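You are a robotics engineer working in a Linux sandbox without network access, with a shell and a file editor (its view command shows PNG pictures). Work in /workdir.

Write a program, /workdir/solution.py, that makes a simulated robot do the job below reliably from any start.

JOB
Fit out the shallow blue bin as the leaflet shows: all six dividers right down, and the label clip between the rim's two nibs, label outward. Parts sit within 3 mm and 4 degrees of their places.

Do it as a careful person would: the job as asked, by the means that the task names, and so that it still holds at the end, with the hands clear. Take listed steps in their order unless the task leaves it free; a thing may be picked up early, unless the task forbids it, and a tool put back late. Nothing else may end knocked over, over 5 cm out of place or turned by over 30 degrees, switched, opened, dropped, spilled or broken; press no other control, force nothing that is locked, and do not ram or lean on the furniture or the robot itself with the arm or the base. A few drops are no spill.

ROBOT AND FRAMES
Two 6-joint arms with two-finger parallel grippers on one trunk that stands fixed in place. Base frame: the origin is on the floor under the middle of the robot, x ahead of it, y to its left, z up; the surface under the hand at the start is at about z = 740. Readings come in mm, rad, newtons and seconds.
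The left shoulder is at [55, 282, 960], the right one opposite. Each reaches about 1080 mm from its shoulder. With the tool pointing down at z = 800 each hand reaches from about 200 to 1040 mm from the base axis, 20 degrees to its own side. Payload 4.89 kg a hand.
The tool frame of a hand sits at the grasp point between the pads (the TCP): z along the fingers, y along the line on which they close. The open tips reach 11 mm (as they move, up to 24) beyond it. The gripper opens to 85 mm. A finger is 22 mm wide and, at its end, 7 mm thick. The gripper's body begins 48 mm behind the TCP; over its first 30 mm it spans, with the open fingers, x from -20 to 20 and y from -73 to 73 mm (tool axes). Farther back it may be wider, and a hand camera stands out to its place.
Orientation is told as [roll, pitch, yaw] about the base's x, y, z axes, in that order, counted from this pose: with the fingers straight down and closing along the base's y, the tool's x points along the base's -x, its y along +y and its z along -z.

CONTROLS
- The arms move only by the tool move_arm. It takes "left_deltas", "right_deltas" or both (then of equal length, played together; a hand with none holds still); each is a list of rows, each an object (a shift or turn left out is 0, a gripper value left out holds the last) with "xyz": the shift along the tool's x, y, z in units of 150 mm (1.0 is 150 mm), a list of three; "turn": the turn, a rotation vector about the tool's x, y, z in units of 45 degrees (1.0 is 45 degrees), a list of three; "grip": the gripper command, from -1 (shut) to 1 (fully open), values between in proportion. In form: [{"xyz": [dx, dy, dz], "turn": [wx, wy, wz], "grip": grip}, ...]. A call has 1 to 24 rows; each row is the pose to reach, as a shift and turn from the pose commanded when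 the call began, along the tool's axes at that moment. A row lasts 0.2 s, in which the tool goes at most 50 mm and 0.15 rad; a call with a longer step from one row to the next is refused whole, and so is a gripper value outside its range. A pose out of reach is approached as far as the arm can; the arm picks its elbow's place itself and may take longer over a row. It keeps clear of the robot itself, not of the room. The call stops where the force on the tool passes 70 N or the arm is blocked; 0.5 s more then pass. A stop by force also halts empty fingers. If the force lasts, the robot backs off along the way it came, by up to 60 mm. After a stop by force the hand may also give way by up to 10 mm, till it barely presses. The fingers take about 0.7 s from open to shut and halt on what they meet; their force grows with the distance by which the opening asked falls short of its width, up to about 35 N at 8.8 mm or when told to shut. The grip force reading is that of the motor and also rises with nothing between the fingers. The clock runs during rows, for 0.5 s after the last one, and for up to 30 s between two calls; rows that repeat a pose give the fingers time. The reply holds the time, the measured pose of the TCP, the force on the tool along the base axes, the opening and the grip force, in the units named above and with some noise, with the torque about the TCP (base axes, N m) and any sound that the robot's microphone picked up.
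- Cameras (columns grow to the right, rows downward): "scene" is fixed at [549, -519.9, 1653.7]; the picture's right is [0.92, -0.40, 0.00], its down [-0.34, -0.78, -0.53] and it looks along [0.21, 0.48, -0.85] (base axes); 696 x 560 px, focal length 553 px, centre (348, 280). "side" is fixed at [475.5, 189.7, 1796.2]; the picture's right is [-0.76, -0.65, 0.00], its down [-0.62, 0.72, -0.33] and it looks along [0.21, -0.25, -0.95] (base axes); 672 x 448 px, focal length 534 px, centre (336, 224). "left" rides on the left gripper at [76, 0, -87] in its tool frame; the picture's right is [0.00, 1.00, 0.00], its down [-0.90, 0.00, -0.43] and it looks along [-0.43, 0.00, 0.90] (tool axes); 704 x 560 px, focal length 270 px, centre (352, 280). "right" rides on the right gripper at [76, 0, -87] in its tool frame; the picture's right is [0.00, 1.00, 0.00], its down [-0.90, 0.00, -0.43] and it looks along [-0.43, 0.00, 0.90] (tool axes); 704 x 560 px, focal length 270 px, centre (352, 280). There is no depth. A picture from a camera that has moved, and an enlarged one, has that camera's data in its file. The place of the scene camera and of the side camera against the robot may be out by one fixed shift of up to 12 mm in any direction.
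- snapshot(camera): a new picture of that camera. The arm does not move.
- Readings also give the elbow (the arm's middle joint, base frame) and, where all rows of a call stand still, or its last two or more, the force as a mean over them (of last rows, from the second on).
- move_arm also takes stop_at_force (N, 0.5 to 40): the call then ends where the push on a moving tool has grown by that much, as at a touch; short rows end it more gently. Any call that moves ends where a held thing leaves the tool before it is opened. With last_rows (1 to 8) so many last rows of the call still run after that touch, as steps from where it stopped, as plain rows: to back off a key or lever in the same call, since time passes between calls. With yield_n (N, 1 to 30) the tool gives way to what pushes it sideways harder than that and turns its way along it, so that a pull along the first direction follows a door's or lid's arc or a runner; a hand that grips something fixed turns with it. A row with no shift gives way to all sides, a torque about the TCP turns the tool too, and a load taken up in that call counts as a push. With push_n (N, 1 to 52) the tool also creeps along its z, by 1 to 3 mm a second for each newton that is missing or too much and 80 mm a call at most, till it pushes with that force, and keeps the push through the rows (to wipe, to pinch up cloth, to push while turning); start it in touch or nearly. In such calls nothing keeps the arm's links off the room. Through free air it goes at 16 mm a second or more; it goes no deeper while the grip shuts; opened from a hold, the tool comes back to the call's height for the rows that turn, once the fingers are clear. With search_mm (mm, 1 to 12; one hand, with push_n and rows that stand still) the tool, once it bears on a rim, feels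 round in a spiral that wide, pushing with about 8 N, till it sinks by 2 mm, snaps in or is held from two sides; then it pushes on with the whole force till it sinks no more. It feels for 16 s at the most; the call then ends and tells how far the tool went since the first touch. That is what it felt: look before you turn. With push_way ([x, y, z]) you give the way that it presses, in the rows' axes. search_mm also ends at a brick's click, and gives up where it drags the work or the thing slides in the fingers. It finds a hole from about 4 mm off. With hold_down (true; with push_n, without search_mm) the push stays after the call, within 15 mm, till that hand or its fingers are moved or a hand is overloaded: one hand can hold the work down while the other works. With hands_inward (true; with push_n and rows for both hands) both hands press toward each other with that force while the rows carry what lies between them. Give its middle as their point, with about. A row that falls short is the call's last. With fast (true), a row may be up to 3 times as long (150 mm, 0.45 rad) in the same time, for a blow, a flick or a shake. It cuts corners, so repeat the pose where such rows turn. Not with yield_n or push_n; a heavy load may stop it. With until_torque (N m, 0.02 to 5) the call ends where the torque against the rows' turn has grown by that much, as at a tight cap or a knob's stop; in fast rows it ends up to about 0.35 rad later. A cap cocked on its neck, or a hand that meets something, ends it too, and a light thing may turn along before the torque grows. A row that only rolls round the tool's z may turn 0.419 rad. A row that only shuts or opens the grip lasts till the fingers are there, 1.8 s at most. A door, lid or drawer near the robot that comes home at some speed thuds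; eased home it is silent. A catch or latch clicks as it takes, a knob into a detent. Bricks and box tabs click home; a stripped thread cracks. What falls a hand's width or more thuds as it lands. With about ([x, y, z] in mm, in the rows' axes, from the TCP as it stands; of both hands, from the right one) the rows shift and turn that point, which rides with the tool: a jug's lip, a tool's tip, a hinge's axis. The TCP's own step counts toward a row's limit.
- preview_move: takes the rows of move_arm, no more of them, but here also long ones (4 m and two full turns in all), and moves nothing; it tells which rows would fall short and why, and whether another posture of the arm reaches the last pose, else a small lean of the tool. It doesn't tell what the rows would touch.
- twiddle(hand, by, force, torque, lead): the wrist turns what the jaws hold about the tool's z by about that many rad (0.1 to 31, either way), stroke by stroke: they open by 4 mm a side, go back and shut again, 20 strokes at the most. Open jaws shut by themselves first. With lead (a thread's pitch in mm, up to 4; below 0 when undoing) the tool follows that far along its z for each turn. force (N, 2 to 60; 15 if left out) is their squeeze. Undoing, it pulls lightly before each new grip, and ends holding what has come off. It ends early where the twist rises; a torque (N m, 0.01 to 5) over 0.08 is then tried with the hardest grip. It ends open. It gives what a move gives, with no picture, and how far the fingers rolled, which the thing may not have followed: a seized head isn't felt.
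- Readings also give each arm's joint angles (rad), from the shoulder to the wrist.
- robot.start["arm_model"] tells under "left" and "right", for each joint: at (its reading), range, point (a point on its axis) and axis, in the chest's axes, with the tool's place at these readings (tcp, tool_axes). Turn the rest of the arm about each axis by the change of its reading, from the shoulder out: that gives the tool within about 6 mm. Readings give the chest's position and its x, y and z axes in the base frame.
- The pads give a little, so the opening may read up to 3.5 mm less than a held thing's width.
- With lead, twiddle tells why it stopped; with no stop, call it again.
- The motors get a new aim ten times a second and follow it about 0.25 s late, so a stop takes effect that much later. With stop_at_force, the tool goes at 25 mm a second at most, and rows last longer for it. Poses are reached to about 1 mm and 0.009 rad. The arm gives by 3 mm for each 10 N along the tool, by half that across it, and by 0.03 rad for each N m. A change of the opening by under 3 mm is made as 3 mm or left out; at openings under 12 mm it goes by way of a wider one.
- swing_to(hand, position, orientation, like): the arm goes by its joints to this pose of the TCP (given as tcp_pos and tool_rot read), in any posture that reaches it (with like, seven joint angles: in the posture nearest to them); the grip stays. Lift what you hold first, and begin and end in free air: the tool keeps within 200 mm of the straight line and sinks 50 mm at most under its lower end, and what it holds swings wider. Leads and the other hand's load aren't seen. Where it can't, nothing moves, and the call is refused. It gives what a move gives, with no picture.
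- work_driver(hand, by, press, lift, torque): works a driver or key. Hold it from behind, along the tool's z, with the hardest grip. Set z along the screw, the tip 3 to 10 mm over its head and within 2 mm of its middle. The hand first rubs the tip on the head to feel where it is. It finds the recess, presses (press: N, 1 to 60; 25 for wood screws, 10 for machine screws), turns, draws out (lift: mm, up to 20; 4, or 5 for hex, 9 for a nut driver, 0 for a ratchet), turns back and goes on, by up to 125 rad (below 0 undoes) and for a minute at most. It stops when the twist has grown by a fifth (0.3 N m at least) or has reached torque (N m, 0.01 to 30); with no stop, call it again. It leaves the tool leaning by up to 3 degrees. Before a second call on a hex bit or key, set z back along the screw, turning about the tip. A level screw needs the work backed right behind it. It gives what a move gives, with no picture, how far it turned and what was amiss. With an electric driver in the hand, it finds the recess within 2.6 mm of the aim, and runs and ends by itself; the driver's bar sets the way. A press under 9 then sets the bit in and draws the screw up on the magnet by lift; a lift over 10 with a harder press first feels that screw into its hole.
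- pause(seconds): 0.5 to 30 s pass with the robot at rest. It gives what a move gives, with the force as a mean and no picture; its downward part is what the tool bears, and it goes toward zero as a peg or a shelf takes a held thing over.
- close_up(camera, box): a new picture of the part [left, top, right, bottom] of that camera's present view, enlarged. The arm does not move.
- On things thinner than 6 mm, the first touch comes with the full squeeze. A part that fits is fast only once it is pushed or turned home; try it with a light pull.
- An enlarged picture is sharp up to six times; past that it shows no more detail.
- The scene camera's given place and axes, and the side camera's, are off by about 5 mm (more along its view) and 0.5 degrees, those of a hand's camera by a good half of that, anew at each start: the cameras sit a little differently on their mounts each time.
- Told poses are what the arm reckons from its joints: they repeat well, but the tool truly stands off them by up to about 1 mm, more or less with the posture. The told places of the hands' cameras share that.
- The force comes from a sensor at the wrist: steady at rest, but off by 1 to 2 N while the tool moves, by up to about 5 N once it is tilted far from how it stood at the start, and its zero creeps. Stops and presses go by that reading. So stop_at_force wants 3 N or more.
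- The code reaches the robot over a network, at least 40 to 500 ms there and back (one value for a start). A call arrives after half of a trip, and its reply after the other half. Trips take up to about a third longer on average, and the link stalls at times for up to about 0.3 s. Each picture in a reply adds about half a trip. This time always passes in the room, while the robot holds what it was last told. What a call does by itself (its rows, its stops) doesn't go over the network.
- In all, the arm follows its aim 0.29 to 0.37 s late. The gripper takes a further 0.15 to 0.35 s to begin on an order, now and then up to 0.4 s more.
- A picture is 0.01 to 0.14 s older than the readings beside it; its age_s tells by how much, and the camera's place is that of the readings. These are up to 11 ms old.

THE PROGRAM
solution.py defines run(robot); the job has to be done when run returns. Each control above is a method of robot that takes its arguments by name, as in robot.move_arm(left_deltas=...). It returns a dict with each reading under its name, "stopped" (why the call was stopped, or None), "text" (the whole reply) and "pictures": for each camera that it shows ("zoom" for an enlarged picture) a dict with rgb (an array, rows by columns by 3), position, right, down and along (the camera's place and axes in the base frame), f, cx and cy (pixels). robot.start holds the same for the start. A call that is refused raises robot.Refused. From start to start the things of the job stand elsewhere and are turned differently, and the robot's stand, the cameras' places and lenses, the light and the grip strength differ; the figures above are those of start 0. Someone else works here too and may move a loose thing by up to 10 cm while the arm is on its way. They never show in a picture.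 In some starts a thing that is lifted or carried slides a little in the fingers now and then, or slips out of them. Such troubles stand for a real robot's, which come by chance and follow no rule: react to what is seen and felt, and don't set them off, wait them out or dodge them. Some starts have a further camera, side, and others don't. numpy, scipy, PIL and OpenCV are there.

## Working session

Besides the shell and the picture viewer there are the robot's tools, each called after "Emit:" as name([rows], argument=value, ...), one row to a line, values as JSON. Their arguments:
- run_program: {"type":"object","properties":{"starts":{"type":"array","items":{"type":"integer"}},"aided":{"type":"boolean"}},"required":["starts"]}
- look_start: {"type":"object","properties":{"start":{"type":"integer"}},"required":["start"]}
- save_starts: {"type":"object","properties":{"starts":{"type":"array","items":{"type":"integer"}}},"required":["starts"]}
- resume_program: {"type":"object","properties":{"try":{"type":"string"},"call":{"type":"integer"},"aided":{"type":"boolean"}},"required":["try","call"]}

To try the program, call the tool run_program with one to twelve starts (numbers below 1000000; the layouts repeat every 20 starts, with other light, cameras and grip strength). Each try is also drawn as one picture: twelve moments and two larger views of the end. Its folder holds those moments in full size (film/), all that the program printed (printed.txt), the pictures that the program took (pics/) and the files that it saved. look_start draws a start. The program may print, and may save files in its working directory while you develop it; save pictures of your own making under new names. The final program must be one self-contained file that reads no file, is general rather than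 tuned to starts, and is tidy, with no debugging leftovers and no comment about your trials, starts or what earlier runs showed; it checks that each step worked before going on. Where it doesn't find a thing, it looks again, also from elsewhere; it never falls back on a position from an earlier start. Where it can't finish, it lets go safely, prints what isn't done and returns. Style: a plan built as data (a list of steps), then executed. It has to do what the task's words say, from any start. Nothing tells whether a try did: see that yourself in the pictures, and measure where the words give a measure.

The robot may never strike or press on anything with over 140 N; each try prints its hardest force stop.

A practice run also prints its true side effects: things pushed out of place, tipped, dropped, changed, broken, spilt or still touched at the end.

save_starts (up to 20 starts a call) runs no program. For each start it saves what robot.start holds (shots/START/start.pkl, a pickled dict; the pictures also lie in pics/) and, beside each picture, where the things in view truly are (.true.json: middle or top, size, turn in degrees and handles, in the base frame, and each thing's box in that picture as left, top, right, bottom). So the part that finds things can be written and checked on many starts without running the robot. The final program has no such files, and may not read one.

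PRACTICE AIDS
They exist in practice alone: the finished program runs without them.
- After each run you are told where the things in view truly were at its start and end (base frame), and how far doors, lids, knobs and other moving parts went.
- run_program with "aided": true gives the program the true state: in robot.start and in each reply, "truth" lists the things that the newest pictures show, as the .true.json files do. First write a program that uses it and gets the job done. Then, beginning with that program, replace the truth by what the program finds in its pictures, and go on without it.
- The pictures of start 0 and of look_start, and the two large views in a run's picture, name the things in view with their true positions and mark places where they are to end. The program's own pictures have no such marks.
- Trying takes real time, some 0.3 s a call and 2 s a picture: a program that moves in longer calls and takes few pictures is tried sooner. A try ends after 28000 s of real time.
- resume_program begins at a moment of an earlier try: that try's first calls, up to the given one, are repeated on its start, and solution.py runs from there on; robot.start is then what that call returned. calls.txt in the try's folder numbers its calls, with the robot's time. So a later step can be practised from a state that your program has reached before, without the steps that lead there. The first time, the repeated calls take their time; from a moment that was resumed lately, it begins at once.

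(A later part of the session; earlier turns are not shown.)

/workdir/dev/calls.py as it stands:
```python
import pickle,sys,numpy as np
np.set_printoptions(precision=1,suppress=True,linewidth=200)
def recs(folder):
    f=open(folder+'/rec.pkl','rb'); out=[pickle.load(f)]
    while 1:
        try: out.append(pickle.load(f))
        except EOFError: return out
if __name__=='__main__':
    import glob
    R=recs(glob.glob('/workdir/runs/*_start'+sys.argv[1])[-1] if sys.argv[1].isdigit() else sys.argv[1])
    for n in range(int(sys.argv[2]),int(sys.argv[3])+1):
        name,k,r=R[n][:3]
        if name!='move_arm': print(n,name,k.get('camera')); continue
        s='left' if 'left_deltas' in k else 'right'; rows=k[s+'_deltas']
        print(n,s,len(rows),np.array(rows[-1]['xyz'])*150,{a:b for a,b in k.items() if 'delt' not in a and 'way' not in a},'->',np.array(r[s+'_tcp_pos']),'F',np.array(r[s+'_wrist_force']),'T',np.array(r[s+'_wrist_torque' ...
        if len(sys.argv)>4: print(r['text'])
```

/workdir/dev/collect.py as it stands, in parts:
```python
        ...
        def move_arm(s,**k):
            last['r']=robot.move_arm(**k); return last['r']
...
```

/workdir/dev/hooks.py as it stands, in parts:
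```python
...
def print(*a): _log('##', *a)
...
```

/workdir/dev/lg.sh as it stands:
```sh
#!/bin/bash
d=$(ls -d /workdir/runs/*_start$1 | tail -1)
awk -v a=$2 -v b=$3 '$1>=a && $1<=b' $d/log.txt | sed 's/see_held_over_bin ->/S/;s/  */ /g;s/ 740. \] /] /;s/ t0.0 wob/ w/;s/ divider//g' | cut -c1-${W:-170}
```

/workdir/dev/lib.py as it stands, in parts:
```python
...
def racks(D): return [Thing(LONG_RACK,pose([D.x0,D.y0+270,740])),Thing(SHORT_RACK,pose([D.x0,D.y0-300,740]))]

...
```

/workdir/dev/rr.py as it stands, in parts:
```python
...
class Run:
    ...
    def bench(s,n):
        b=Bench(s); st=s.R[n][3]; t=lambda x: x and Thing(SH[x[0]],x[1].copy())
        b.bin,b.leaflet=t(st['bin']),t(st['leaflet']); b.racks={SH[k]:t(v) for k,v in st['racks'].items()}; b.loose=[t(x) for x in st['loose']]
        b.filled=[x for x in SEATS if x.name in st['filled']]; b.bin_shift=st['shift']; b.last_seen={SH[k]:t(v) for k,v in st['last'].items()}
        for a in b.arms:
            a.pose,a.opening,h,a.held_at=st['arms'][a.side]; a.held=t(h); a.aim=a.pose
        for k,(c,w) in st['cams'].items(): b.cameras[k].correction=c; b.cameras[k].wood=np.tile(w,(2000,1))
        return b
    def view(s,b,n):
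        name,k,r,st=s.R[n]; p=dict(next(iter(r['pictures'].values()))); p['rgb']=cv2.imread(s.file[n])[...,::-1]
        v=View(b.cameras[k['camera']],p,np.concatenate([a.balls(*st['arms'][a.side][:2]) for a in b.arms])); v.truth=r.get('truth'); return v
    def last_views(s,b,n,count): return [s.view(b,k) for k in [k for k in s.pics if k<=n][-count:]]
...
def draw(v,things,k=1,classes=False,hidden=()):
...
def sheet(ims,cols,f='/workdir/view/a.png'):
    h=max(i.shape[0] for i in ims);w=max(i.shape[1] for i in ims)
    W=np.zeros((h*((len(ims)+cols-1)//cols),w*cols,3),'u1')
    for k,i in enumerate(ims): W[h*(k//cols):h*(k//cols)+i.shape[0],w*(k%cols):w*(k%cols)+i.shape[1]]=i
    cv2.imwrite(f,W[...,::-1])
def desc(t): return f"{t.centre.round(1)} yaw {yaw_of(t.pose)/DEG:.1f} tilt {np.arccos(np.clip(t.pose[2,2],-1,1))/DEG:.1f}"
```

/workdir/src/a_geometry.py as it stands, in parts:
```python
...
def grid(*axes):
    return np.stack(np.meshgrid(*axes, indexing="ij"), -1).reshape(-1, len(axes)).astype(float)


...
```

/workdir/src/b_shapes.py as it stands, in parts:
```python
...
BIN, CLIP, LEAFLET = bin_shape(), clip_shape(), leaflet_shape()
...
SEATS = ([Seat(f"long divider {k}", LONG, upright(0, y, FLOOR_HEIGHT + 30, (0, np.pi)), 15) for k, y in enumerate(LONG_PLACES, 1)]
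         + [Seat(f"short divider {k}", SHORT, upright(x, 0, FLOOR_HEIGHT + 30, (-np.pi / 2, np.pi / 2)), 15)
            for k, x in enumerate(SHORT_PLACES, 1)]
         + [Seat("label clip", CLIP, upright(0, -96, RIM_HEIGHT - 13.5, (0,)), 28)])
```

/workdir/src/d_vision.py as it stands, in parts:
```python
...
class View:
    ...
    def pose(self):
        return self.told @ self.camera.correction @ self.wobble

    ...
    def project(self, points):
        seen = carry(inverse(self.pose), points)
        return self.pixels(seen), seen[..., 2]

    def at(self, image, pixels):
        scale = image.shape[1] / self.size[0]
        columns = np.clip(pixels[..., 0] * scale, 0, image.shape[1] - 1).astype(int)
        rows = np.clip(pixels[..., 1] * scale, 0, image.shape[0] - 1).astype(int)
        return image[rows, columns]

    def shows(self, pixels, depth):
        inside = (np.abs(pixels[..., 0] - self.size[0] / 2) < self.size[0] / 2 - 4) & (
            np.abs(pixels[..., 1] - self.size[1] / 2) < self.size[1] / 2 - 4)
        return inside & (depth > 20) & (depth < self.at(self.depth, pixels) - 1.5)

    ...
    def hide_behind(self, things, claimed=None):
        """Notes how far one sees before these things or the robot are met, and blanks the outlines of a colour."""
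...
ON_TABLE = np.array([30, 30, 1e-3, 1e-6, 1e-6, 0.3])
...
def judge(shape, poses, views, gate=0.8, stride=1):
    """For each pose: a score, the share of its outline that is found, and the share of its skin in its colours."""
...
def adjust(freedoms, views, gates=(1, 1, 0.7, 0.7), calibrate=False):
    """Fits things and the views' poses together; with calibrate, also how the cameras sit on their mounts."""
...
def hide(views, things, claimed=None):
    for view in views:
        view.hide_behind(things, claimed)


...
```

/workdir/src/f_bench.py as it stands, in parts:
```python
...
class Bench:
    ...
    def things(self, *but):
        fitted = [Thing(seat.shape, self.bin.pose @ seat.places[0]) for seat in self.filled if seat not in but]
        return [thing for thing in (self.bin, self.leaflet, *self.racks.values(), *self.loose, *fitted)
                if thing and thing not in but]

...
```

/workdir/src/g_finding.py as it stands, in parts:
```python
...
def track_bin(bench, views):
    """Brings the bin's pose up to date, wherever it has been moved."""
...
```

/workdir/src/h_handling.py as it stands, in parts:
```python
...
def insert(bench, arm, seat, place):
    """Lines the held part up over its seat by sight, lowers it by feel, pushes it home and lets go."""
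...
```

```bash
cd /workdir; dev/lg.sh 44 156 215 | grep -v " S "; echo; dev/lg.sh 44 378 420| grep -v " S " | head -20;  dev/lg.sh 44 525 580| grep -v " S " | head -30; python - <<'E'
import sys; sys.path.insert(0,'dev')
from rr import *
R=Run(44); last=None
for k in R.pics:
    t=[(x['centre'],x['yaw'],x['tilt']) for x in R.R[k][2]['truth'] if 'short' in x['name'] and (x['centre'][2]!=774) and x['centre'][2]<815]
    if t and t!=last and k>160: print(k,t); last=t
E
```

```text
157 slide_bin -> False of 0 shift [14.8 60. 0.7] y-35.6 t0.7
157 pick (short[ 861.6 -224.3 779.1] y0.0 t0.3, right, G([-4.2 0. 31.5] z[0.34, 0.0, -0.94] w3 o23 c0.18))
160 still_there -> True
162 take_hold -> opening 3.2 off [-0.2 0.1 -0.4] F [ 0.6 -1.1 -0.2]
163 insert (right, short 3, [28.4 0. 34. ] y-90.0 t0.0)
164 > right [ 858.6 -179.7 904.7] F [ 0.4 -0.4 -1.4] the held thing left the tool
164 ## fit short 3: the short slipped out of the fingers
164 find_parts (short)
171 find_standing -> bin[897.5 57.2] y-34.6 t0.0 0.64/0.89 0.63/0.89
171 find_dividers -> (short[ 862.4 -248. 780. ] y0.1 t57.3, short[ 861.6 -274.4 775.9] y0.3 t2.4) 0.75/1.00 0.77/1.00 0.80/1.00 0.75/1.00
171 slide_bin -> False of 0 shift [14.8 60. 0.7] y-35.6 t0.7
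171 pick (short[ 861.6 -274.4 775.9] y0.3 t2.4, right, G([-4.2 0. 40.5] z[0.34, 0.0, -0.94] w3 o23 c0.28))
174 still_there -> True
176 take_hold -> opening 4.1 off [-0.4 -1. -1.3] F [ 0.7 -1.4 1.5]
177 insert (right, short 3, [28.4 0. 34. ] y-90.0 t0.0)
191 > right [872.2 69.9 821.6] F [ 0.3 -0.2 0.8] the force on the tool change
192 > right [872.5 69.8 821.4] F [-0.8 -1.3 15.1] push 
193 release (right)
195 slide_bin -> False of 0 shift [14.8 60. 0.7] y-35.6 t0.7
195 pick (short[ 862.4 -248. 780. ] y0.1 t57.3, right, G([ 2.1 0. 32.1] z[-0.17, 0.0, -0.98] w3 o23 c0.06))
198 still_there -> False
198 ## fit short 4: the short is not where it was seen
198 find_parts (short)
205 find_dividers -> () 0.15/0.56
211 find_dividers -> () 0.00/0.00

383 find_dividers -> () 
389 find_dividers -> () 0.26/0.36
397 find_dividers -> (short[ 861.8 -256.1 761. ] y0.8 t91.6) 0.91/0.87 0.90/1.00 0.90/1.00
397 slide_bin -> False of 0 shift [14.8 60. 0.7] y-35.6 t0.7
397 pick (short[ 861.8 -256.1 761. ] y0.8 t91.6, right, G([-30.7 9.1 0. ] z[0.0, -1.0, 0.0] w60 o72 c0.69))
400 still_there -> True
402 take_hold -> opening 59.9 off [ 0. 0.3 -0.5] F [ 0. -0.6 0.4]
403 > right [ 831. -256.6 799.9] F [-0.3 -0.2 -0.2] the held thing left the tool
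403 ## fit short 4: the short slipped out of the fingers
403 find_parts (short)
410 find_dividers -> () 0.28/0.28
416 find_dividers -> () 
530 find_dividers -> () 
536 find_dividers -> () 0.38/0.72
543 find_dividers -> (short[ 861.7 -258.1 761.1] y2.1 t91.5) 0.89/0.89 0.91/1.00 0.90/1.00
543 slide_bin -> False of 0 shift [14.8 60. 0.7] y-35.6 t0.7
543 pick (short[ 861.7 -258.1 761.1] y2.1 t91.5, right, G([-30.7 9.1 0. ] z[0.0, -1.0, 0.0] w60 o72 c0.69))
546 still_there -> True
548 take_hold -> opening 59.9 off [-0. -0.3 -0.7] F [-0.4 -0.1 0.6]
549 hand_over (right, short 4)
549 choose_handover -> (G([ 2.1 0. 41.1] z[-0.17, 0.0, -0.98] w3 o23 c0.16), [ 817. -244.5 880.8] y-163.0 t45.9) 
557 choose_handover -> (G([ 4.2 0. 31.5] z[-0.34, 0.0, -0.94] w3 o23 c0.18), [ 818.4 -243.4 882.1] y-162.9 t44.2) 0.86/1.00
561 release (right)
563 insert (left, short 4, [85.2 0. 34. ] y-90.0 t0.0)
575 > left [829.2 107.3 806.4] F [ 0.6 -0.9 1. ] the force on the tool change
576 > left [829.3 107.4 806.3] F [-0.6 -1.2 16.1] push 
577 release (left)
579 slide_bin -> False of 0 shift [14.8 60. 0.7] y-35.6 t0.7
579 pick (label[740.8 607.3 756.5] y-79.2 t0.0, left, G([ 2.1 0. 18.6] z[-0.17, 0.0, -0.98] w17 o37 c0.06))
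167 [([861.0, -249.0, 776.0], 0.0, 58)]
180 [([860.0, -253.0, 761.0], 0.0, 90)]
406 [([860.0, -255.0, 761.0], 1.0, 90)]
```

```bash
cd /workdir/dev; cat > u6.py <<'E'
from rr import *
R=Run(sys.argv[1]); n=int(sys.argv[2]); b=R.bench(n); views=R.last_views(b,n,int(sys.argv[3]) if len(sys.argv)>3 else 3)
print({k.name:desc(v) for k,v in b.racks.items()})
sheet([draw(v,[],0.7) for v in views]+[draw(v,[],0.7,True) for v in views],len(views))
E
python u6.py 44 205
```

```text
{'short divider': '[ 859.4 -199.4  740. ] yaw 179.8 tilt 0.0', 'long divider': '[860.5 370.1 740. ] yaw 0.2 tilt 0.0'}
```

View /workdir/view/a.png

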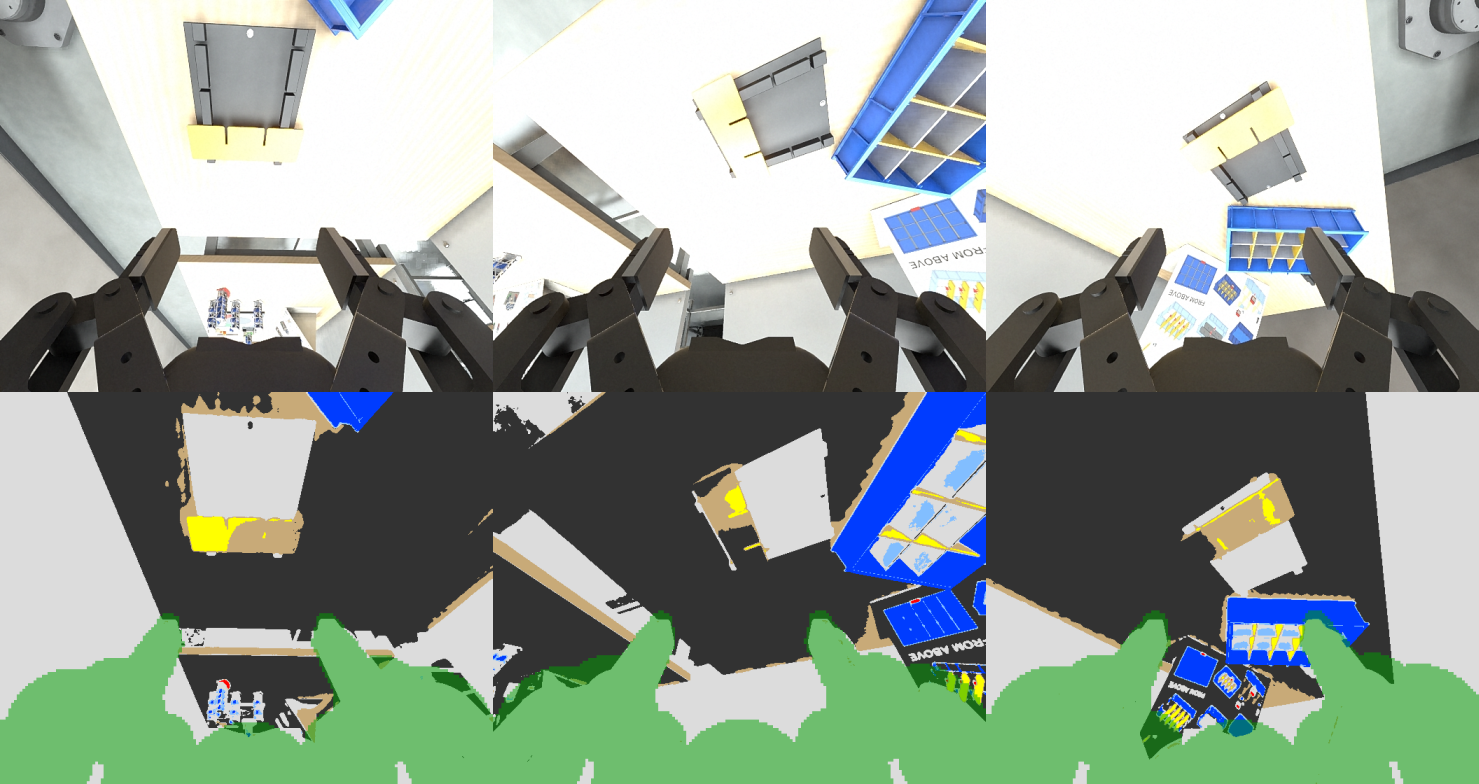

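```bash
cd /workdir/dev; cat > u7.py <<'E'
from rr import *
def hsv(rgb):
    s=cv2.GaussianBlur(rgb,(0,0),.8).astype('f4')/255; h,sa,v=cv2.split(cv2.cvtColor(s,cv2.COLOR_RGB2HSV)); l,a,b=cv2.split(cv2.cvtColor(s,cv2.COLOR_RGB2Lab)); return h,sa,v,l,np.hypot(a,b)
R=Run(44); b=R.bench(205); vs=R.last_views(b,205,3); print(np.median(b.cameras['right'].wood,0))
for v,pts in zip(vs,([(290,205),(400,205),(420,210),(255,100)],[(300,135),(320,160),(345,215)],[(300,225),(340,200),(410,160)])):
    H=hsv(v.rgb)
    for x,y in pts: print(v.rgb[y,x],[round(float(c[y,x]),2) for c in H])
# wood chroma by lightness for each camera: table points only
for n in (40,41,42,43,44,45,46,47,49,50):
    R=Run(n); b=R.bench(R.pics[30])
    for cam in('left','right'):
        out=[]
        for k in R.pics[4:10]:
            if R.R[k][1]['camera']!=cam: continue
            v=R.view(b,k); v.hide_behind(b.things()); p=grid(np.arange(-120,100,5),np.arange(-450,450,5),[0])+b.bin.centre
            px,d=v.project(p); ok=cv2.erode((v.depth>1e4).astype('u1'),np.ones((7,7))); px=px[v.shows(px,d)&(v.at(ok,px)>0)]
            out.append(np.c_[tuple(v.at(c,px) for c in hsv(v.rgb))])
        o=np.concatenate(out); w=np.median(b.cameras[cam].wood,0); br=o[:,2]>.97
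        print(n,cam,w.round(2),'table hue',np.percentile(o[o[:,4]>8,0],[50,97]).round(),'chroma',np.percentile(o[:,4],[50,97]).round(),'bright %.2f'%br.mean(),np.percentile(o[br][:,[0,4]],97,axis=0).round() if br.sum()>20 else '')
E
python u7.py
```

```text
[37.   0.3 20.1]
[255 255 169] [60.0, 0.34, 1.0, 98.29, 43.11]
[253 253 220] [60.0, 0.13, 1.0, 98.91, 16.4]
[255 255 230] [60.0, 0.1, 1.0, 99.38, 13.38]
[255 255 234] [60.0, 0.08, 1.0, 99.49, 10.85]
[254 255 242] [60.0, 0.05, 1.0, 99.7, 6.31]
[254 253 200] [60.0, 0.21, 0.99, 97.99, 26.68]
[254 253 254] [0.0, 0.0, 1.0, 99.66, 0.0]
[254 255 247] [60.0, 0.03, 1.0, 99.79, 4.29]
[255 255 209] [60.0, 0.18, 1.0, 98.96, 23.9]
[254 252 196] [58.95, 0.22, 1.0, 98.05, 28.18]
40 left [30.8  0.3 19.5] table hue [34. 60.] chroma [24. 69.] bright 0.27 [60. 28.]
40 right [34.4  0.2 17. ] table hue [35. 42.] chroma [16. 54.] bright 0.00 
41 left [33.2  0.3 21.1] table hue [36. 60.] chroma [17. 23.] bright 0.72 [120.  23.]
41 right [31.8  0.3 22.3] table hue [32. 34.] chroma [22. 26.] bright 0.15 [36. 23.]
42 left [26.6  0.3 21.2] table hue [ 29. 216.] chroma [20. 35.] bright 0.70 [45. 26.]
42 right [31.6  0.3 19.3] table hue [31. 33.] chroma [18. 23.] bright 0.00 
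43 left [36.4  0.2 12.8] table hue [38. 43.] chroma [11. 15.] bright 0.00 
43 right [32.7  0.2 14.2] table hue [32. 35.] chroma [13. 17.] bright 0.00 
44 left [35.3  0.3 20. ] table hue [36. 37.] chroma [19. 22.] bright 0.07 [38. 22.]
44 right [36.7  0.3 20.6] table hue [60. 63.] chroma [ 1. 20.] bright 0.82 [300.  20.]
45 left [36.3  0.2 13.7] table hue [37. 43.] chroma [10. 17.] bright 0.00 
45 right [35.   0.2 13.8] table hue [37. 41.] chroma [13. 17.] bright 0.03 [45. 13.]
46 left [30.9  0.2 13.4] table hue [31. 39.] chroma [10. 16.] bright 0.30 [40. 16.]
46 right [38.6  0.2 14.3] table hue [37. 41.] chroma [13. 17.] bright 0.00 
47 left [41.9  0.3 17.7] table hue [43. 48.] chroma [16. 22.] bright 0.00 
47 right [36.4  0.3 21.5] table hue [36. 37.] chroma [19. 23.] bright 0.00 
49 left [36.3  0.3 14.2] table hue [36. 38.] chroma [ 9. 14.] bright 0.00 
49 right [34.8  0.3 15.6] table hue [34. 37.] chroma [ 8. 14.] bright 0.00 
50 left [37.2  0.3 18.5] table hue [38. 40.] chroma [18. 21.] bright 0.10 [41. 19.]
50 right [35.   0.3 20.6] table hue [35. 36.] chroma [20. 25.] bright 0.00 
```

```bash
cd /workdir; dev/lg.sh 40 163 176; dev/lg.sh 40 228 275 | grep -v " S "; echo; dev/lg.sh 50 110 160; dev/lg.sh 50 235 268;
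```

```text
164 take_hold -> opening 2.8 off [ 1.2 -0.1 0.2] F [-0.2 -0.8 0.3]
165 insert (right, short 2, [-28.4 0. 34. ] y90.0 t0.0)
170 S [ 4.8 -0.3 52.2] p6.4 r0.2 rel [-28.9 4.4 110.9] y89.8 t6.2 bin [764.7 69.6] y167.0 w [0.8 1. ] F [-0.4 -0.3 -0.1] 0.84/0.86 0.84/1.00
171 ## fit short 2: the right hand has no clear way
171 insert (right, short 2, [-28.4 0. 34. ] y-90.0 t0.0)
176 S [ 6.2 0.4 52.7] p6.5 r-0.0 rel [-30.1 -2.5 131.6] y-89.9 t0.3 bin [764.3 68.9] y167.0 w [0.6 0.9] F [-0.8 -0.1 -0.1] 0.92/0.95 0.83/1.00
230 still_there -> True
232 take_hold -> opening 17.2 off [-0.1 -0. -0.4] F [0.2 0.6 1. ]
233 insert (left, label clip, [ 0. -96. 58.5] y0.0 t0.0)
235 > left [696.2 378.9 876.8] F [-0.1 0.8 0.6] the held thing left the tool
235 ## fit label clip: the label clip slipped out of the fingers
235 find_parts (label clip)
248 find_clip -> label[671.5 481.8 750.2] y73.7 t91.1 0.95/0.94
248 slide_bin -> False of 0 shift [0. 0. 0.] y0.0 t0.0
248 pick (label[671.5 481.8 748.5] y73.7 t90.0, left, G([ 0. -17.9 0. ] z[0.0, 1.0, -0.0] w40 o58 c0.15))
251 still_there -> True
253 take_hold -> opening 40.0 off [ 0.2 -0.2 -0. ] F [0.3 0.5 1. ]
254 hand_over (left, label clip)
254 choose_handover -> (G([ 4.2 0. 18. ] z[-0.34, 0.0, -0.94] w17 o37 c0.18), [745.3 309.4 865.9] y146.1 t48.4) 
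260 choose_handover -> (G([ 4.2 0. 18. ] z[-0.34, 0.0, -0.94] w17 o37 c0.18), [746. 310. 865.4] y146.3 t42.9) 0.81/0.93
264 release (left)
266 insert (right, label clip, [ 0. -96. 58.5] y0.0 t0.0)

112 still_there -> True
114 take_hold -> opening 2.8 off [-0.3 -0. 0.4] F [ 1.2 -1.1 -0.1]
115 insert (right, short 2, [-28.4 0. 34. ] y-90.0 t0.0)
116 > right [ 786.9 -146.3 904.7] F [ 1.1 -0.3 -0.1] the held thing left the tool
116 ## fit short 2: the short slipped out of the fingers
116 find_parts (short)
123 find_dividers -> (short[ 770.1 -182.3 758.5] y-174.4 t99.6) 0.94/0.97 0.91/1.00 0.91/1.00
123 slide_bin -> False of 0 shift [0. 0. 0.] y0.0 t0.0
123 pick (short[ 759.6 -324.7 775.2] y-180.0 t0.2, right, G([ 0. 0. 32.2] z[-0.0, 0.0, -1.0] w3 o23 c0.02))
126 still_there -> True
128 take_hold -> opening 2.8 off [-0.2 0. 0. ] F [ 1.3 -0.6 0.4]
129 insert (right, short 2, [-28.4 0. 34. ] y90.0 t0.0)
133 S [ 1.8 0.2 52.3] p6.6 r-0.0 rel [-28.2 2.2 112.4] y89.9 t6.7 bin [807.3 21.5] y115.5 w [0.5 0.3] F [ 0.5 -0.8 -0.2] 0.94/0.93 0.90/1.00
133 ## fit short 2: the short cannot be seated as it is held
133 hand_over (right, short 2)
133 choose_handover -> (G([93.2 0. 0. ] z[-1.0, 0.0, -0.0] w3 o23 c0.02), [ 727.3 -278.5 927.3] y120.0 t41.7) 
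140 choose_handover -> (G([93.2 0. 0. ] z[-1.0, 0.0, -0.0] w3 o23 c0.02), [ 726.6 -277.7 925.9] y120.1 t40.0) 0.90/1.00
145 release (right)
147 hand_over (left, short 2)
147 choose_handover -> (G([ 0. 0. 32.2] z[0.0, 0.0, -1.0] w3 o23 c0.02), [ 726.5 -277.9 925.8] y120.1 t40.1) 0.88/1.00
154 choose_handover -> (G([ 0. 0. 32.2] z[0.0, 0.0, -1.0] w3 o23 c0.02), [ 725.7 -278.1 926.7] y120.0 t39.9) 0.87/1.00
158 release (left)
160 insert (right, short 2, [-28.4 0. 34. ] y-90.0 t0.0)
236 still_there -> True
238 take_hold -> opening 17.1 off [-0.3 0.3 -0.1] F [0.6 0.6 1.6]
239 insert (left, label clip, [ 0. -96. 58.5] y0.0 t0.0)
241 > left [786.3 257.9 876.2] F [ 0.3 -0.2 1.3] the held thing left the tool
241 ## fit label clip: the label clip slipped out of the fingers
241 find_parts (label clip)
253 find_clip -> label[760.9 309. 760.6] y-162.7 t0.3 0.87/0.82 0.86/0.89
253 slide_bin -> False of 0 shift [0. 0. 0.] y0.0 t0.0
253 pick (label[760.9 309. 760.6] y-162.7 t0.3, left, G([ 2.1 0. 18.6] z[-0.17, 0.0, -0.98] w17 o37 c0.06))
256 still_there -> True
258 take_hold -> opening 17.1 off [-0.1 -0.1 0.4] F [0.4 0.3 1.4]
259 insert (left, label clip, [ 0. -96. 58.5] y0.0 t0.0)
263 S [ 1.2 0.1 17.8] p-10.1 r0.0 rel [ -0. -96. 119.4] y0.3 t0.3 bin [807.4 21.8] y115.4 w [0.6 1. ] F [-0.9 -0.6 0.9] 0.88/0.85 0.88/1.00
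268 S [ 1.5 -0. 17.8] p-10.3 r-0.0 rel [ -0.1 -95.9 73.7] y-0.3 t0.2 bin [807.3 21.9] y115.4 w [0.7 1.1] F [-0.2 -0.2 2.1] 0.92/0.83 0.78/0.89
```

```bash
cd /workdir/dev; cat > u8.py <<'E'
from rr import *
from dataclasses import replace
def top_of(shape):
    top=shape.boxes[0,1,2]
    e=shape.edges[shape.edges[:,0,2]>top-.1]
    return replace(shape,edges=e,skin=e[:,0]*(0.95,0,1))
for n in sys.argv[1:]:
    R=Run(n); k=R.pics[-1]; b=R.bench(k); views=R.last_views(b,k,3)
    track_bin(b,views); adjust({b.bin:ON_TABLE},views,(2,1.5,1,.7))
    out=[]
    for seat in SEATS:
        hide(views,b.things(seat)); sh=top_of(seat.shape) if seat.shape is not CLIP else CLIP
        d=grid([0],np.arange(-8,8.1,.5),np.arange(-2,12.1,.5)); P=b.bin.pose@seat.places[0]@pose(d)
        s,o,c=judge(sh,P,views,0.8); near=(np.abs(d)<2.1).all(1); far=(np.abs(d)>3.9).any(1); j=np.argmax(np.where(near,s,-1e9)); f=np.argmax(np.where(far,s,-1e9))
        out.append(f'{d[j,1]:.0f},{d[j,2]:.0f} {s[j]:.0f}/{s[f]:.0f} {o[j]:.2f} {c[j]:.2f}')
    print(n,R.R[k][1]['camera'],' | '.join(out))
E
python u8.py 40 41 43 44 46 47 49 50
```

```text
40 left -0,1 54/26 0.89 1.00 | 0,1 51/31 0.85 1.00 | 2,-1 -47/-51 0.22 0.44 | -0,-1 -46/-51 0.30 0.38 | 0,2 -39/-41 0.38 0.46 | 0,2 -3/-10 0.60 0.72 | 0,0 45/23 0.63 0.89
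41 left -0,2 61/37 0.95 1.00 | 0,1 61/29 0.91 1.00 | 2,-2 -34/-47 0.39 0.50 | -2,-2 -14/-18 0.56 0.68 | -2,-2 -15/-12 0.51 0.67 | -2,-0 5/2 0.70 0.87 | 0,1 21/11 0.47 0.71
43 left 0,1 62/46 0.97 1.00 | 0,2 59/44 0.93 1.00 | 0,1 32/28 0.94 1.00 | 0,0 36/30 0.99 1.00 | 0,0 42/34 0.96 1.00 | -0,1 40/35 0.96 1.00 | 0,2 44/32 0.71 0.91
44 left 0,0 69/42 0.98 1.00 | 0,1 64/39 0.98 1.00 | -2,-0 41/36 0.92 1.00 | -1,0 44/36 0.99 1.00 | -0,0 37/30 0.98 1.00 | 0,2 29/26 0.96 1.00 | 0,1 58/32 0.76 0.89
46 left -0,1 57/36 0.95 1.00 | 0,1 60/40 0.96 1.00 | 0,2 30/14 0.83 1.00 | -0,1 39/14 0.91 1.00 | -0,1 40/-2 0.92 1.00 | -0,1 33/10 0.90 1.00 | 0,2 62/44 0.62 0.94
47 left 0,1 63/27 0.95 1.00 | 0,0 60/22 0.97 1.00 | -0,2 37/29 0.96 1.00 | -0,2 25/19 0.87 0.95 | 0,0 34/25 0.90 1.00 | -0,2 38/36 0.89 1.00 | 0,0 48/21 0.68 0.81
49 left -0,1 62/33 0.97 1.00 | 0,0 58/28 0.94 1.00 | 0,2 40/28 0.94 1.00 | 0,2 31/23 0.93 0.97 | 0,1 39/26 0.91 1.00 | -1,2 39/33 0.91 1.00 | 0,1 55/29 0.72 0.96
50 left -2,0 56/38 0.92 1.00 | -0,0 57/42 0.85 1.00 | 0,1 29/16 0.92 1.00 | 0,0 23/12 0.79 1.00 | 0,0 28/14 0.90 1.00 | 0,0 28/10 0.88 1.00 | -1,-0 51/40 0.81 0.85
```

```bash
cd /workdir; python dev/calls.py 49 56 64 | cut -c1-120;  python dev/calls.py 49 94 104 | cut -c1-120; cat > solution.py <<'E'
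import numpy as np
def run(robot):
    s='left' if robot.start['left_opening']<30 else 'right'
    def mv(xyz,turn=(0,0,0),n=5,rest=0,**k):
        rows=[{'xyz':[c/150*min(i,n)/n for c in xyz],'turn':[c/45*min(i,n)/n for c in turn]} for i in range(1,n+rest+1)]
        r=robot.move_arm(**{s+'_deltas':rows},**k)
        print(xyz,turn,r[s+'_tcp_pos'],r.get(s+'_mean force'),r[s+'_wrist_torque'],bool(r['stopped']))
        return r
    mv((0,0,0),rest=1)
    for off,turn in (((0,0,0),0),((0,1.5,0),0),((2,0,0),0),((0,2,0),1),):
        z=mv(off,(0,0,turn),n=1,rest=5)[s+'_tcp_pos'][2]
        mv((0,0,24),rest=5,stop_at_force=4)
        r=mv((0,0,0),rest=1)
        p=robot.snapshot(camera=s); print([(t['centre'],t['tilt']) for t in p['truth'] if 'bin' in t['name'] or t['centre'][2]>800])
        mv((0,0,r[s+'_tcp_pos'][2]-z),rest=5)
        rows=[{'xyz':[-c/150 for c in off],'turn':[0,0,-turn/45]}]; robot.move_arm(**{s+'_deltas':rows})
E
```

```text
56 close_up left
57 left 15 [-106.3  131.6   92.3] {} -> [711.7 244.3 865.9] F [-0.2  0.9  0.1] T [-14.  -3.   0.] o 22.9 
58 left 4 [-1.4  1.1 18.7] {'stop_at_force': 5} -> [713.5 245.2 847.6] F [ 0.5  0.3 -0.1] T [-6.  7.  1.] o 22.9 
59 snapshot left
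60 left 10 [ 0.2  0.1 45.4] {'stop_at_force': 4} -> [713.1 245.5 802.1] F [0.1 0.2 0.2] T [-3.  1.  0.] o 22.9 
61 left 3 [-0.  0. -0.] {} -> [713.1 245.5 802. ] F [0.3 0.2 0.5] T [-2.  3.  1.] o 2.9 
62 left 4 [ -0.1  -0.1 -30. ] {} -> [713.  245.7 832.3] F [ 0.   0.2 -0.9] T [-4. -2.  0.] o 2.9 
63 left 14 [  17.4 -210.4  -71.3] {} -> [700.3  35.2 903.6] F [ 0.6  0.7 -0.5] T [-12.   8.   0.] o 2.9 
64 right 13 [-112.9  361.9  -54. ] {} -> [ 563.   -77.  1073.8] F [ 0.  -0.3  0.5] T [1. 8. 0.] o 85.3 
94 left 3 [-0.  0.  0.] {} -> [717.4  94.3 805.7] F [ 0.5 -0.3  0. ] T [3. 5. 0.] o 16.9 
95 left 5 [  0.   0. -45.] {} -> [717.   94.5 850.7] F [ 0.2 -0.3  0. ] T [ 3.  0. -2.] o 16.9 
96 right 15 [ 331.7 -181.  -247.8] {} -> [ 448.8 -439.6 1019.9] F [-0.3 -0.1  0.3] T [ 1. -3. -1.] o 85.3 
97 left 11 [ -76.3 -259.4  -15.2] {} -> [ 710.4 -175.9  866.2] F [-0.2 -0.2  0.3] T [ 2. -3.  0.] o 22.9 
98 left 3 [-0.9  0.  13.8] {'stop_at_force': 5} -> [ 711.  -176.1  852. ] F [ 0.  -0.2  0. ] T [ 1. -1.  0.] o 22.9 
99 snapshot left
100 left 9 [-0.4  0.2 44.6] {'stop_at_force': 4} -> [ 711.4 -175.6  807.7] F [0.3 0.  0. ] T [-2.  5.  0.] o 22.9 
101 left 3 [0. 0. 0.] {} -> [ 711.5 -175.5  807.8] F [0.6 0.7 1.3] T [-2.  2.  3.] o 2.9 
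102 left 4 [  0.1   0.1 -30. ] {} -> [ 711.1 -175.7  837.3] F [ 0.4 -0.5 -0.6] T [ 6.  4. -1.] o 2.9 
103 left 16 [ 84.7 266.3 -66.2] {} -> [627.7  90.9 904.4] F [ 0.9  0.2 -0.4] T [-3. 11.  1.] o 2.9 
104 right 14 [   6.8  407.6 -110.1] {} -> [ 442.7  -31.6 1130.3] F [ 0.  -0.2  0.5] T [ 2.  9. -1.] o 85.3 
```

```bash
cd /workdir; python dev/calls.py 49 67 72 | cut -c1-100;  python dev/calls.py 49 107 113 | cut -c1-100
```

```text
67 left 4 [ 1.5  0.6 21.3] {} -> [699.4  35.6 882.4] F [ 0.2 -0.2 -0.3] T [3. 2. 0.] o 2.9 
68 left 3 [0.6 0.5 0. ] {} -> [698.9  36.5 882.2] F [ 0.2  0.4 -0.2] T [-6.  0. -1.] o 2.9 
69 left 5 [-0.3 -0.  23.9] {'stop_at_force': 5} -> [699.1  36.1 858.6] F [ 0.7 -0.1 -0.1] T [-4. 12.
70 close_up right
71 snapshot left
72 left 12 [-0.  -0.2 57.4] {'stop_at_force': 7} -> [699.3  36.  805.9] F [ 0.7 -0.1  0.3] T [-2.  3
107 left 4 [-1.4  0.6 21.1] {} -> [627.5  92.1 883.2] F [ 0.1 -0.2 -0.1] T [ 3.  0. -1.] o 2.9 
108 left 3 [-0.3  0.1 -0.1] {} -> [628.   93.  883.1] F [ 0.2 -0.3 -0.6] T [ 4.  1. -1.] o 2.9 
109 left 5 [ 0.6  0.2 23.8] {'stop_at_force': 5} -> [627.   92.1 859.8] F [ 0.2 -0.1  0. ] T [ 6. 12
110 close_up right
111 snapshot left
112 left 12 [-0.8 -0.2 57.3] {'stop_at_force': 7} -> [627.2  92.1 807.9] F [0.4 0.2 0.9] T [-1.  3. 
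113 left 8 [-0. -0.  0.] {'push_n': 15} -> [627.4  92.  807.8] F [-3.   1.6 14. ] T [ 2. 17. -2.] o 
```

Emit:
resume_program(try="010_start49", call=68, aided=true)

```text
start 49: the program ran to its end; ended at 182 s after 25 calls; force stops 0; side effects: grid long1 is still touched; picture: runs/011_start49/film.png
truly, at the start (base frame, mm): shallow kitting bin middle [708.0, 66.0, 778.0], turned -18.0 degrees; long divider middle [710.0, 348.0, 774.0], turned 0.0 degrees; long divider middle [712.0, 246.0, 770.0], turned 1.0 degrees; short divider middle [710.0, -175.0, 774.0], turned 0.0 degrees; short divider middle [710.0, -225.0, 774.0], turned 0.0 degrees; short divider middle [710.0, -275.0, 774.0], turned 0.0 degrees; short divider middle [710.0, -325.0, 774.0], turned 0.0 degrees; label clip middle [551.0, 296.0, 756.0], turned 99.0 degrees
truly, at the end (base frame, mm): shallow kitting bin middle [707.0, 67.0, 778.0], turned -18.0 degrees; long divider middle [710.0, 348.0, 774.0], turned 0.0 degrees; long divider middle [698.0, 37.0, 850.0], turned -18.0 degrees; short divider middle [710.0, -175.0, 774.0], turned 0.0 degrees; short divider middle [710.0, -225.0, 774.0], turned 0.0 degrees; short divider middle [710.0, -275.0, 774.0], turned 0.0 degrees; short divider middle [710.0, -325.0, 774.0], turned 0.0 degrees; label clip middle [551.0, 296.0, 756.0], turned 99.0 degrees; leaflet middle [1013.0, 98.0, 873.0], turned -87.0 degrees
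(0, 0, 0) (0, 0, 0) [699.3, 36.8, 882.2] [0.19, 0.17, -0.52] [-0.02, 0.0, -0.01] False
(0, 0, 0) (0, 0, 0) [699.3, 36.8, 882.2] [0.21, 0.17, -0.48] [-0.04, 0.02, 0.0] False
(0, 0, 24) (0, 0, 0) [699.2, 36.4, 858.2] [0.21, 0.04, -0.18] [0.0, -0.03, -0.01] False
(0, 0, 0) (0, 0, 0) [699.2, 36.4, 858.2] [0.14, 0.04, -0.09] [-0.02, 0.02, -0.01] False
[([708.0, 66.0, 778.0], 0), ([698.0, 37.0, 826.0], 0), ([1013.0, 98.0, 873.0], 0)]
(0, 0, -24.0) (0, 0, 0) [699.2, 36.3, 882.3] [0.26, -0.05, -1.02] [-0.01, 0.05, 0.01] False
(0, 1.5, 0) (0, 0, 0) [699.3, 38.4, 882.1] [0.14, -0.05, -0.9] [-0.05, -0.01, 0.0] False
(0, 0, 24) (0, 0, 0) [699.2, 37.7, 858.5] [0.31, -0.07, -0.21] [0.02, 0.0, 0.01] False
(0, 0, 0) (0, 0, 0) [699.2, 37.7, 858.5] [0.26, -0.05, -0.2] [-0.01, 0.02, 0.01] False
[([708.0, 67.0, 778.0], 0), ([698.0, 38.0, 827.0], 0), ([1013.0, 98.0, 873.0], 0)]
(0, 0, -23.600000000000023) (0, 0, 0) [699.5, 37.8, 881.6] [0.31, 0.08, -0.82] [-0.03, 0.05, 0.01] False
(2, 0, 0) (0, 0, 0) [697.3, 37.3, 881.8] [0.33, 0.2, -0.94] [-0.04, 0.01, -0.01] False
(0, 0, 24) (0, 0, 0) [697.7, 37.1, 871.5] None [-0.01, 0.03, 0.0] True
(0, 0, 0) (0, 0, 0) [697.5, 37.1, 871.7] [0.32, -0.12, -0.75] [0.0, 0.02, -0.01] False
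[([706.0, 67.0, 778.0], 0), ([696.0, 37.0, 840.0], 2), ([1013.0, 98.0, 873.0], 0)]
(0, 0, -10.099999999999909) (0, 0, 0) [697.6, 36.9, 882.0] [0.23, -0.13, -0.79] [-0.01, 0.09, -0.02] False
(0, 2, 0) (0, 0, 1) [700.2, 38.4, 881.7] [0.38, -0.25, -0.61] [0.01, 0.07, 0.0] False
(0, 0, 24) (0, 0, 0) [700.2, 38.6, 860.2] [2.2, -0.6, 2.86] [-0.01, 0.03, -0.01] True
(0, 0, 0) (0, 0, 0) [700.2, 38.5, 860.5] [0.67, -0.23, -0.48] [0.05, 0.03, -0.01] False
[([707.0, 67.0, 778.0], 0), ([698.0, 39.0, 829.0], 4), ([1013.0, 98.0, 873.0], 0)]
(0, 0, -21.200000000000045) (0, 0, 0) [700.0, 38.5, 882.0] [0.57, -0.13, -0.69] [0.03, 0.07, -0.03] False
```

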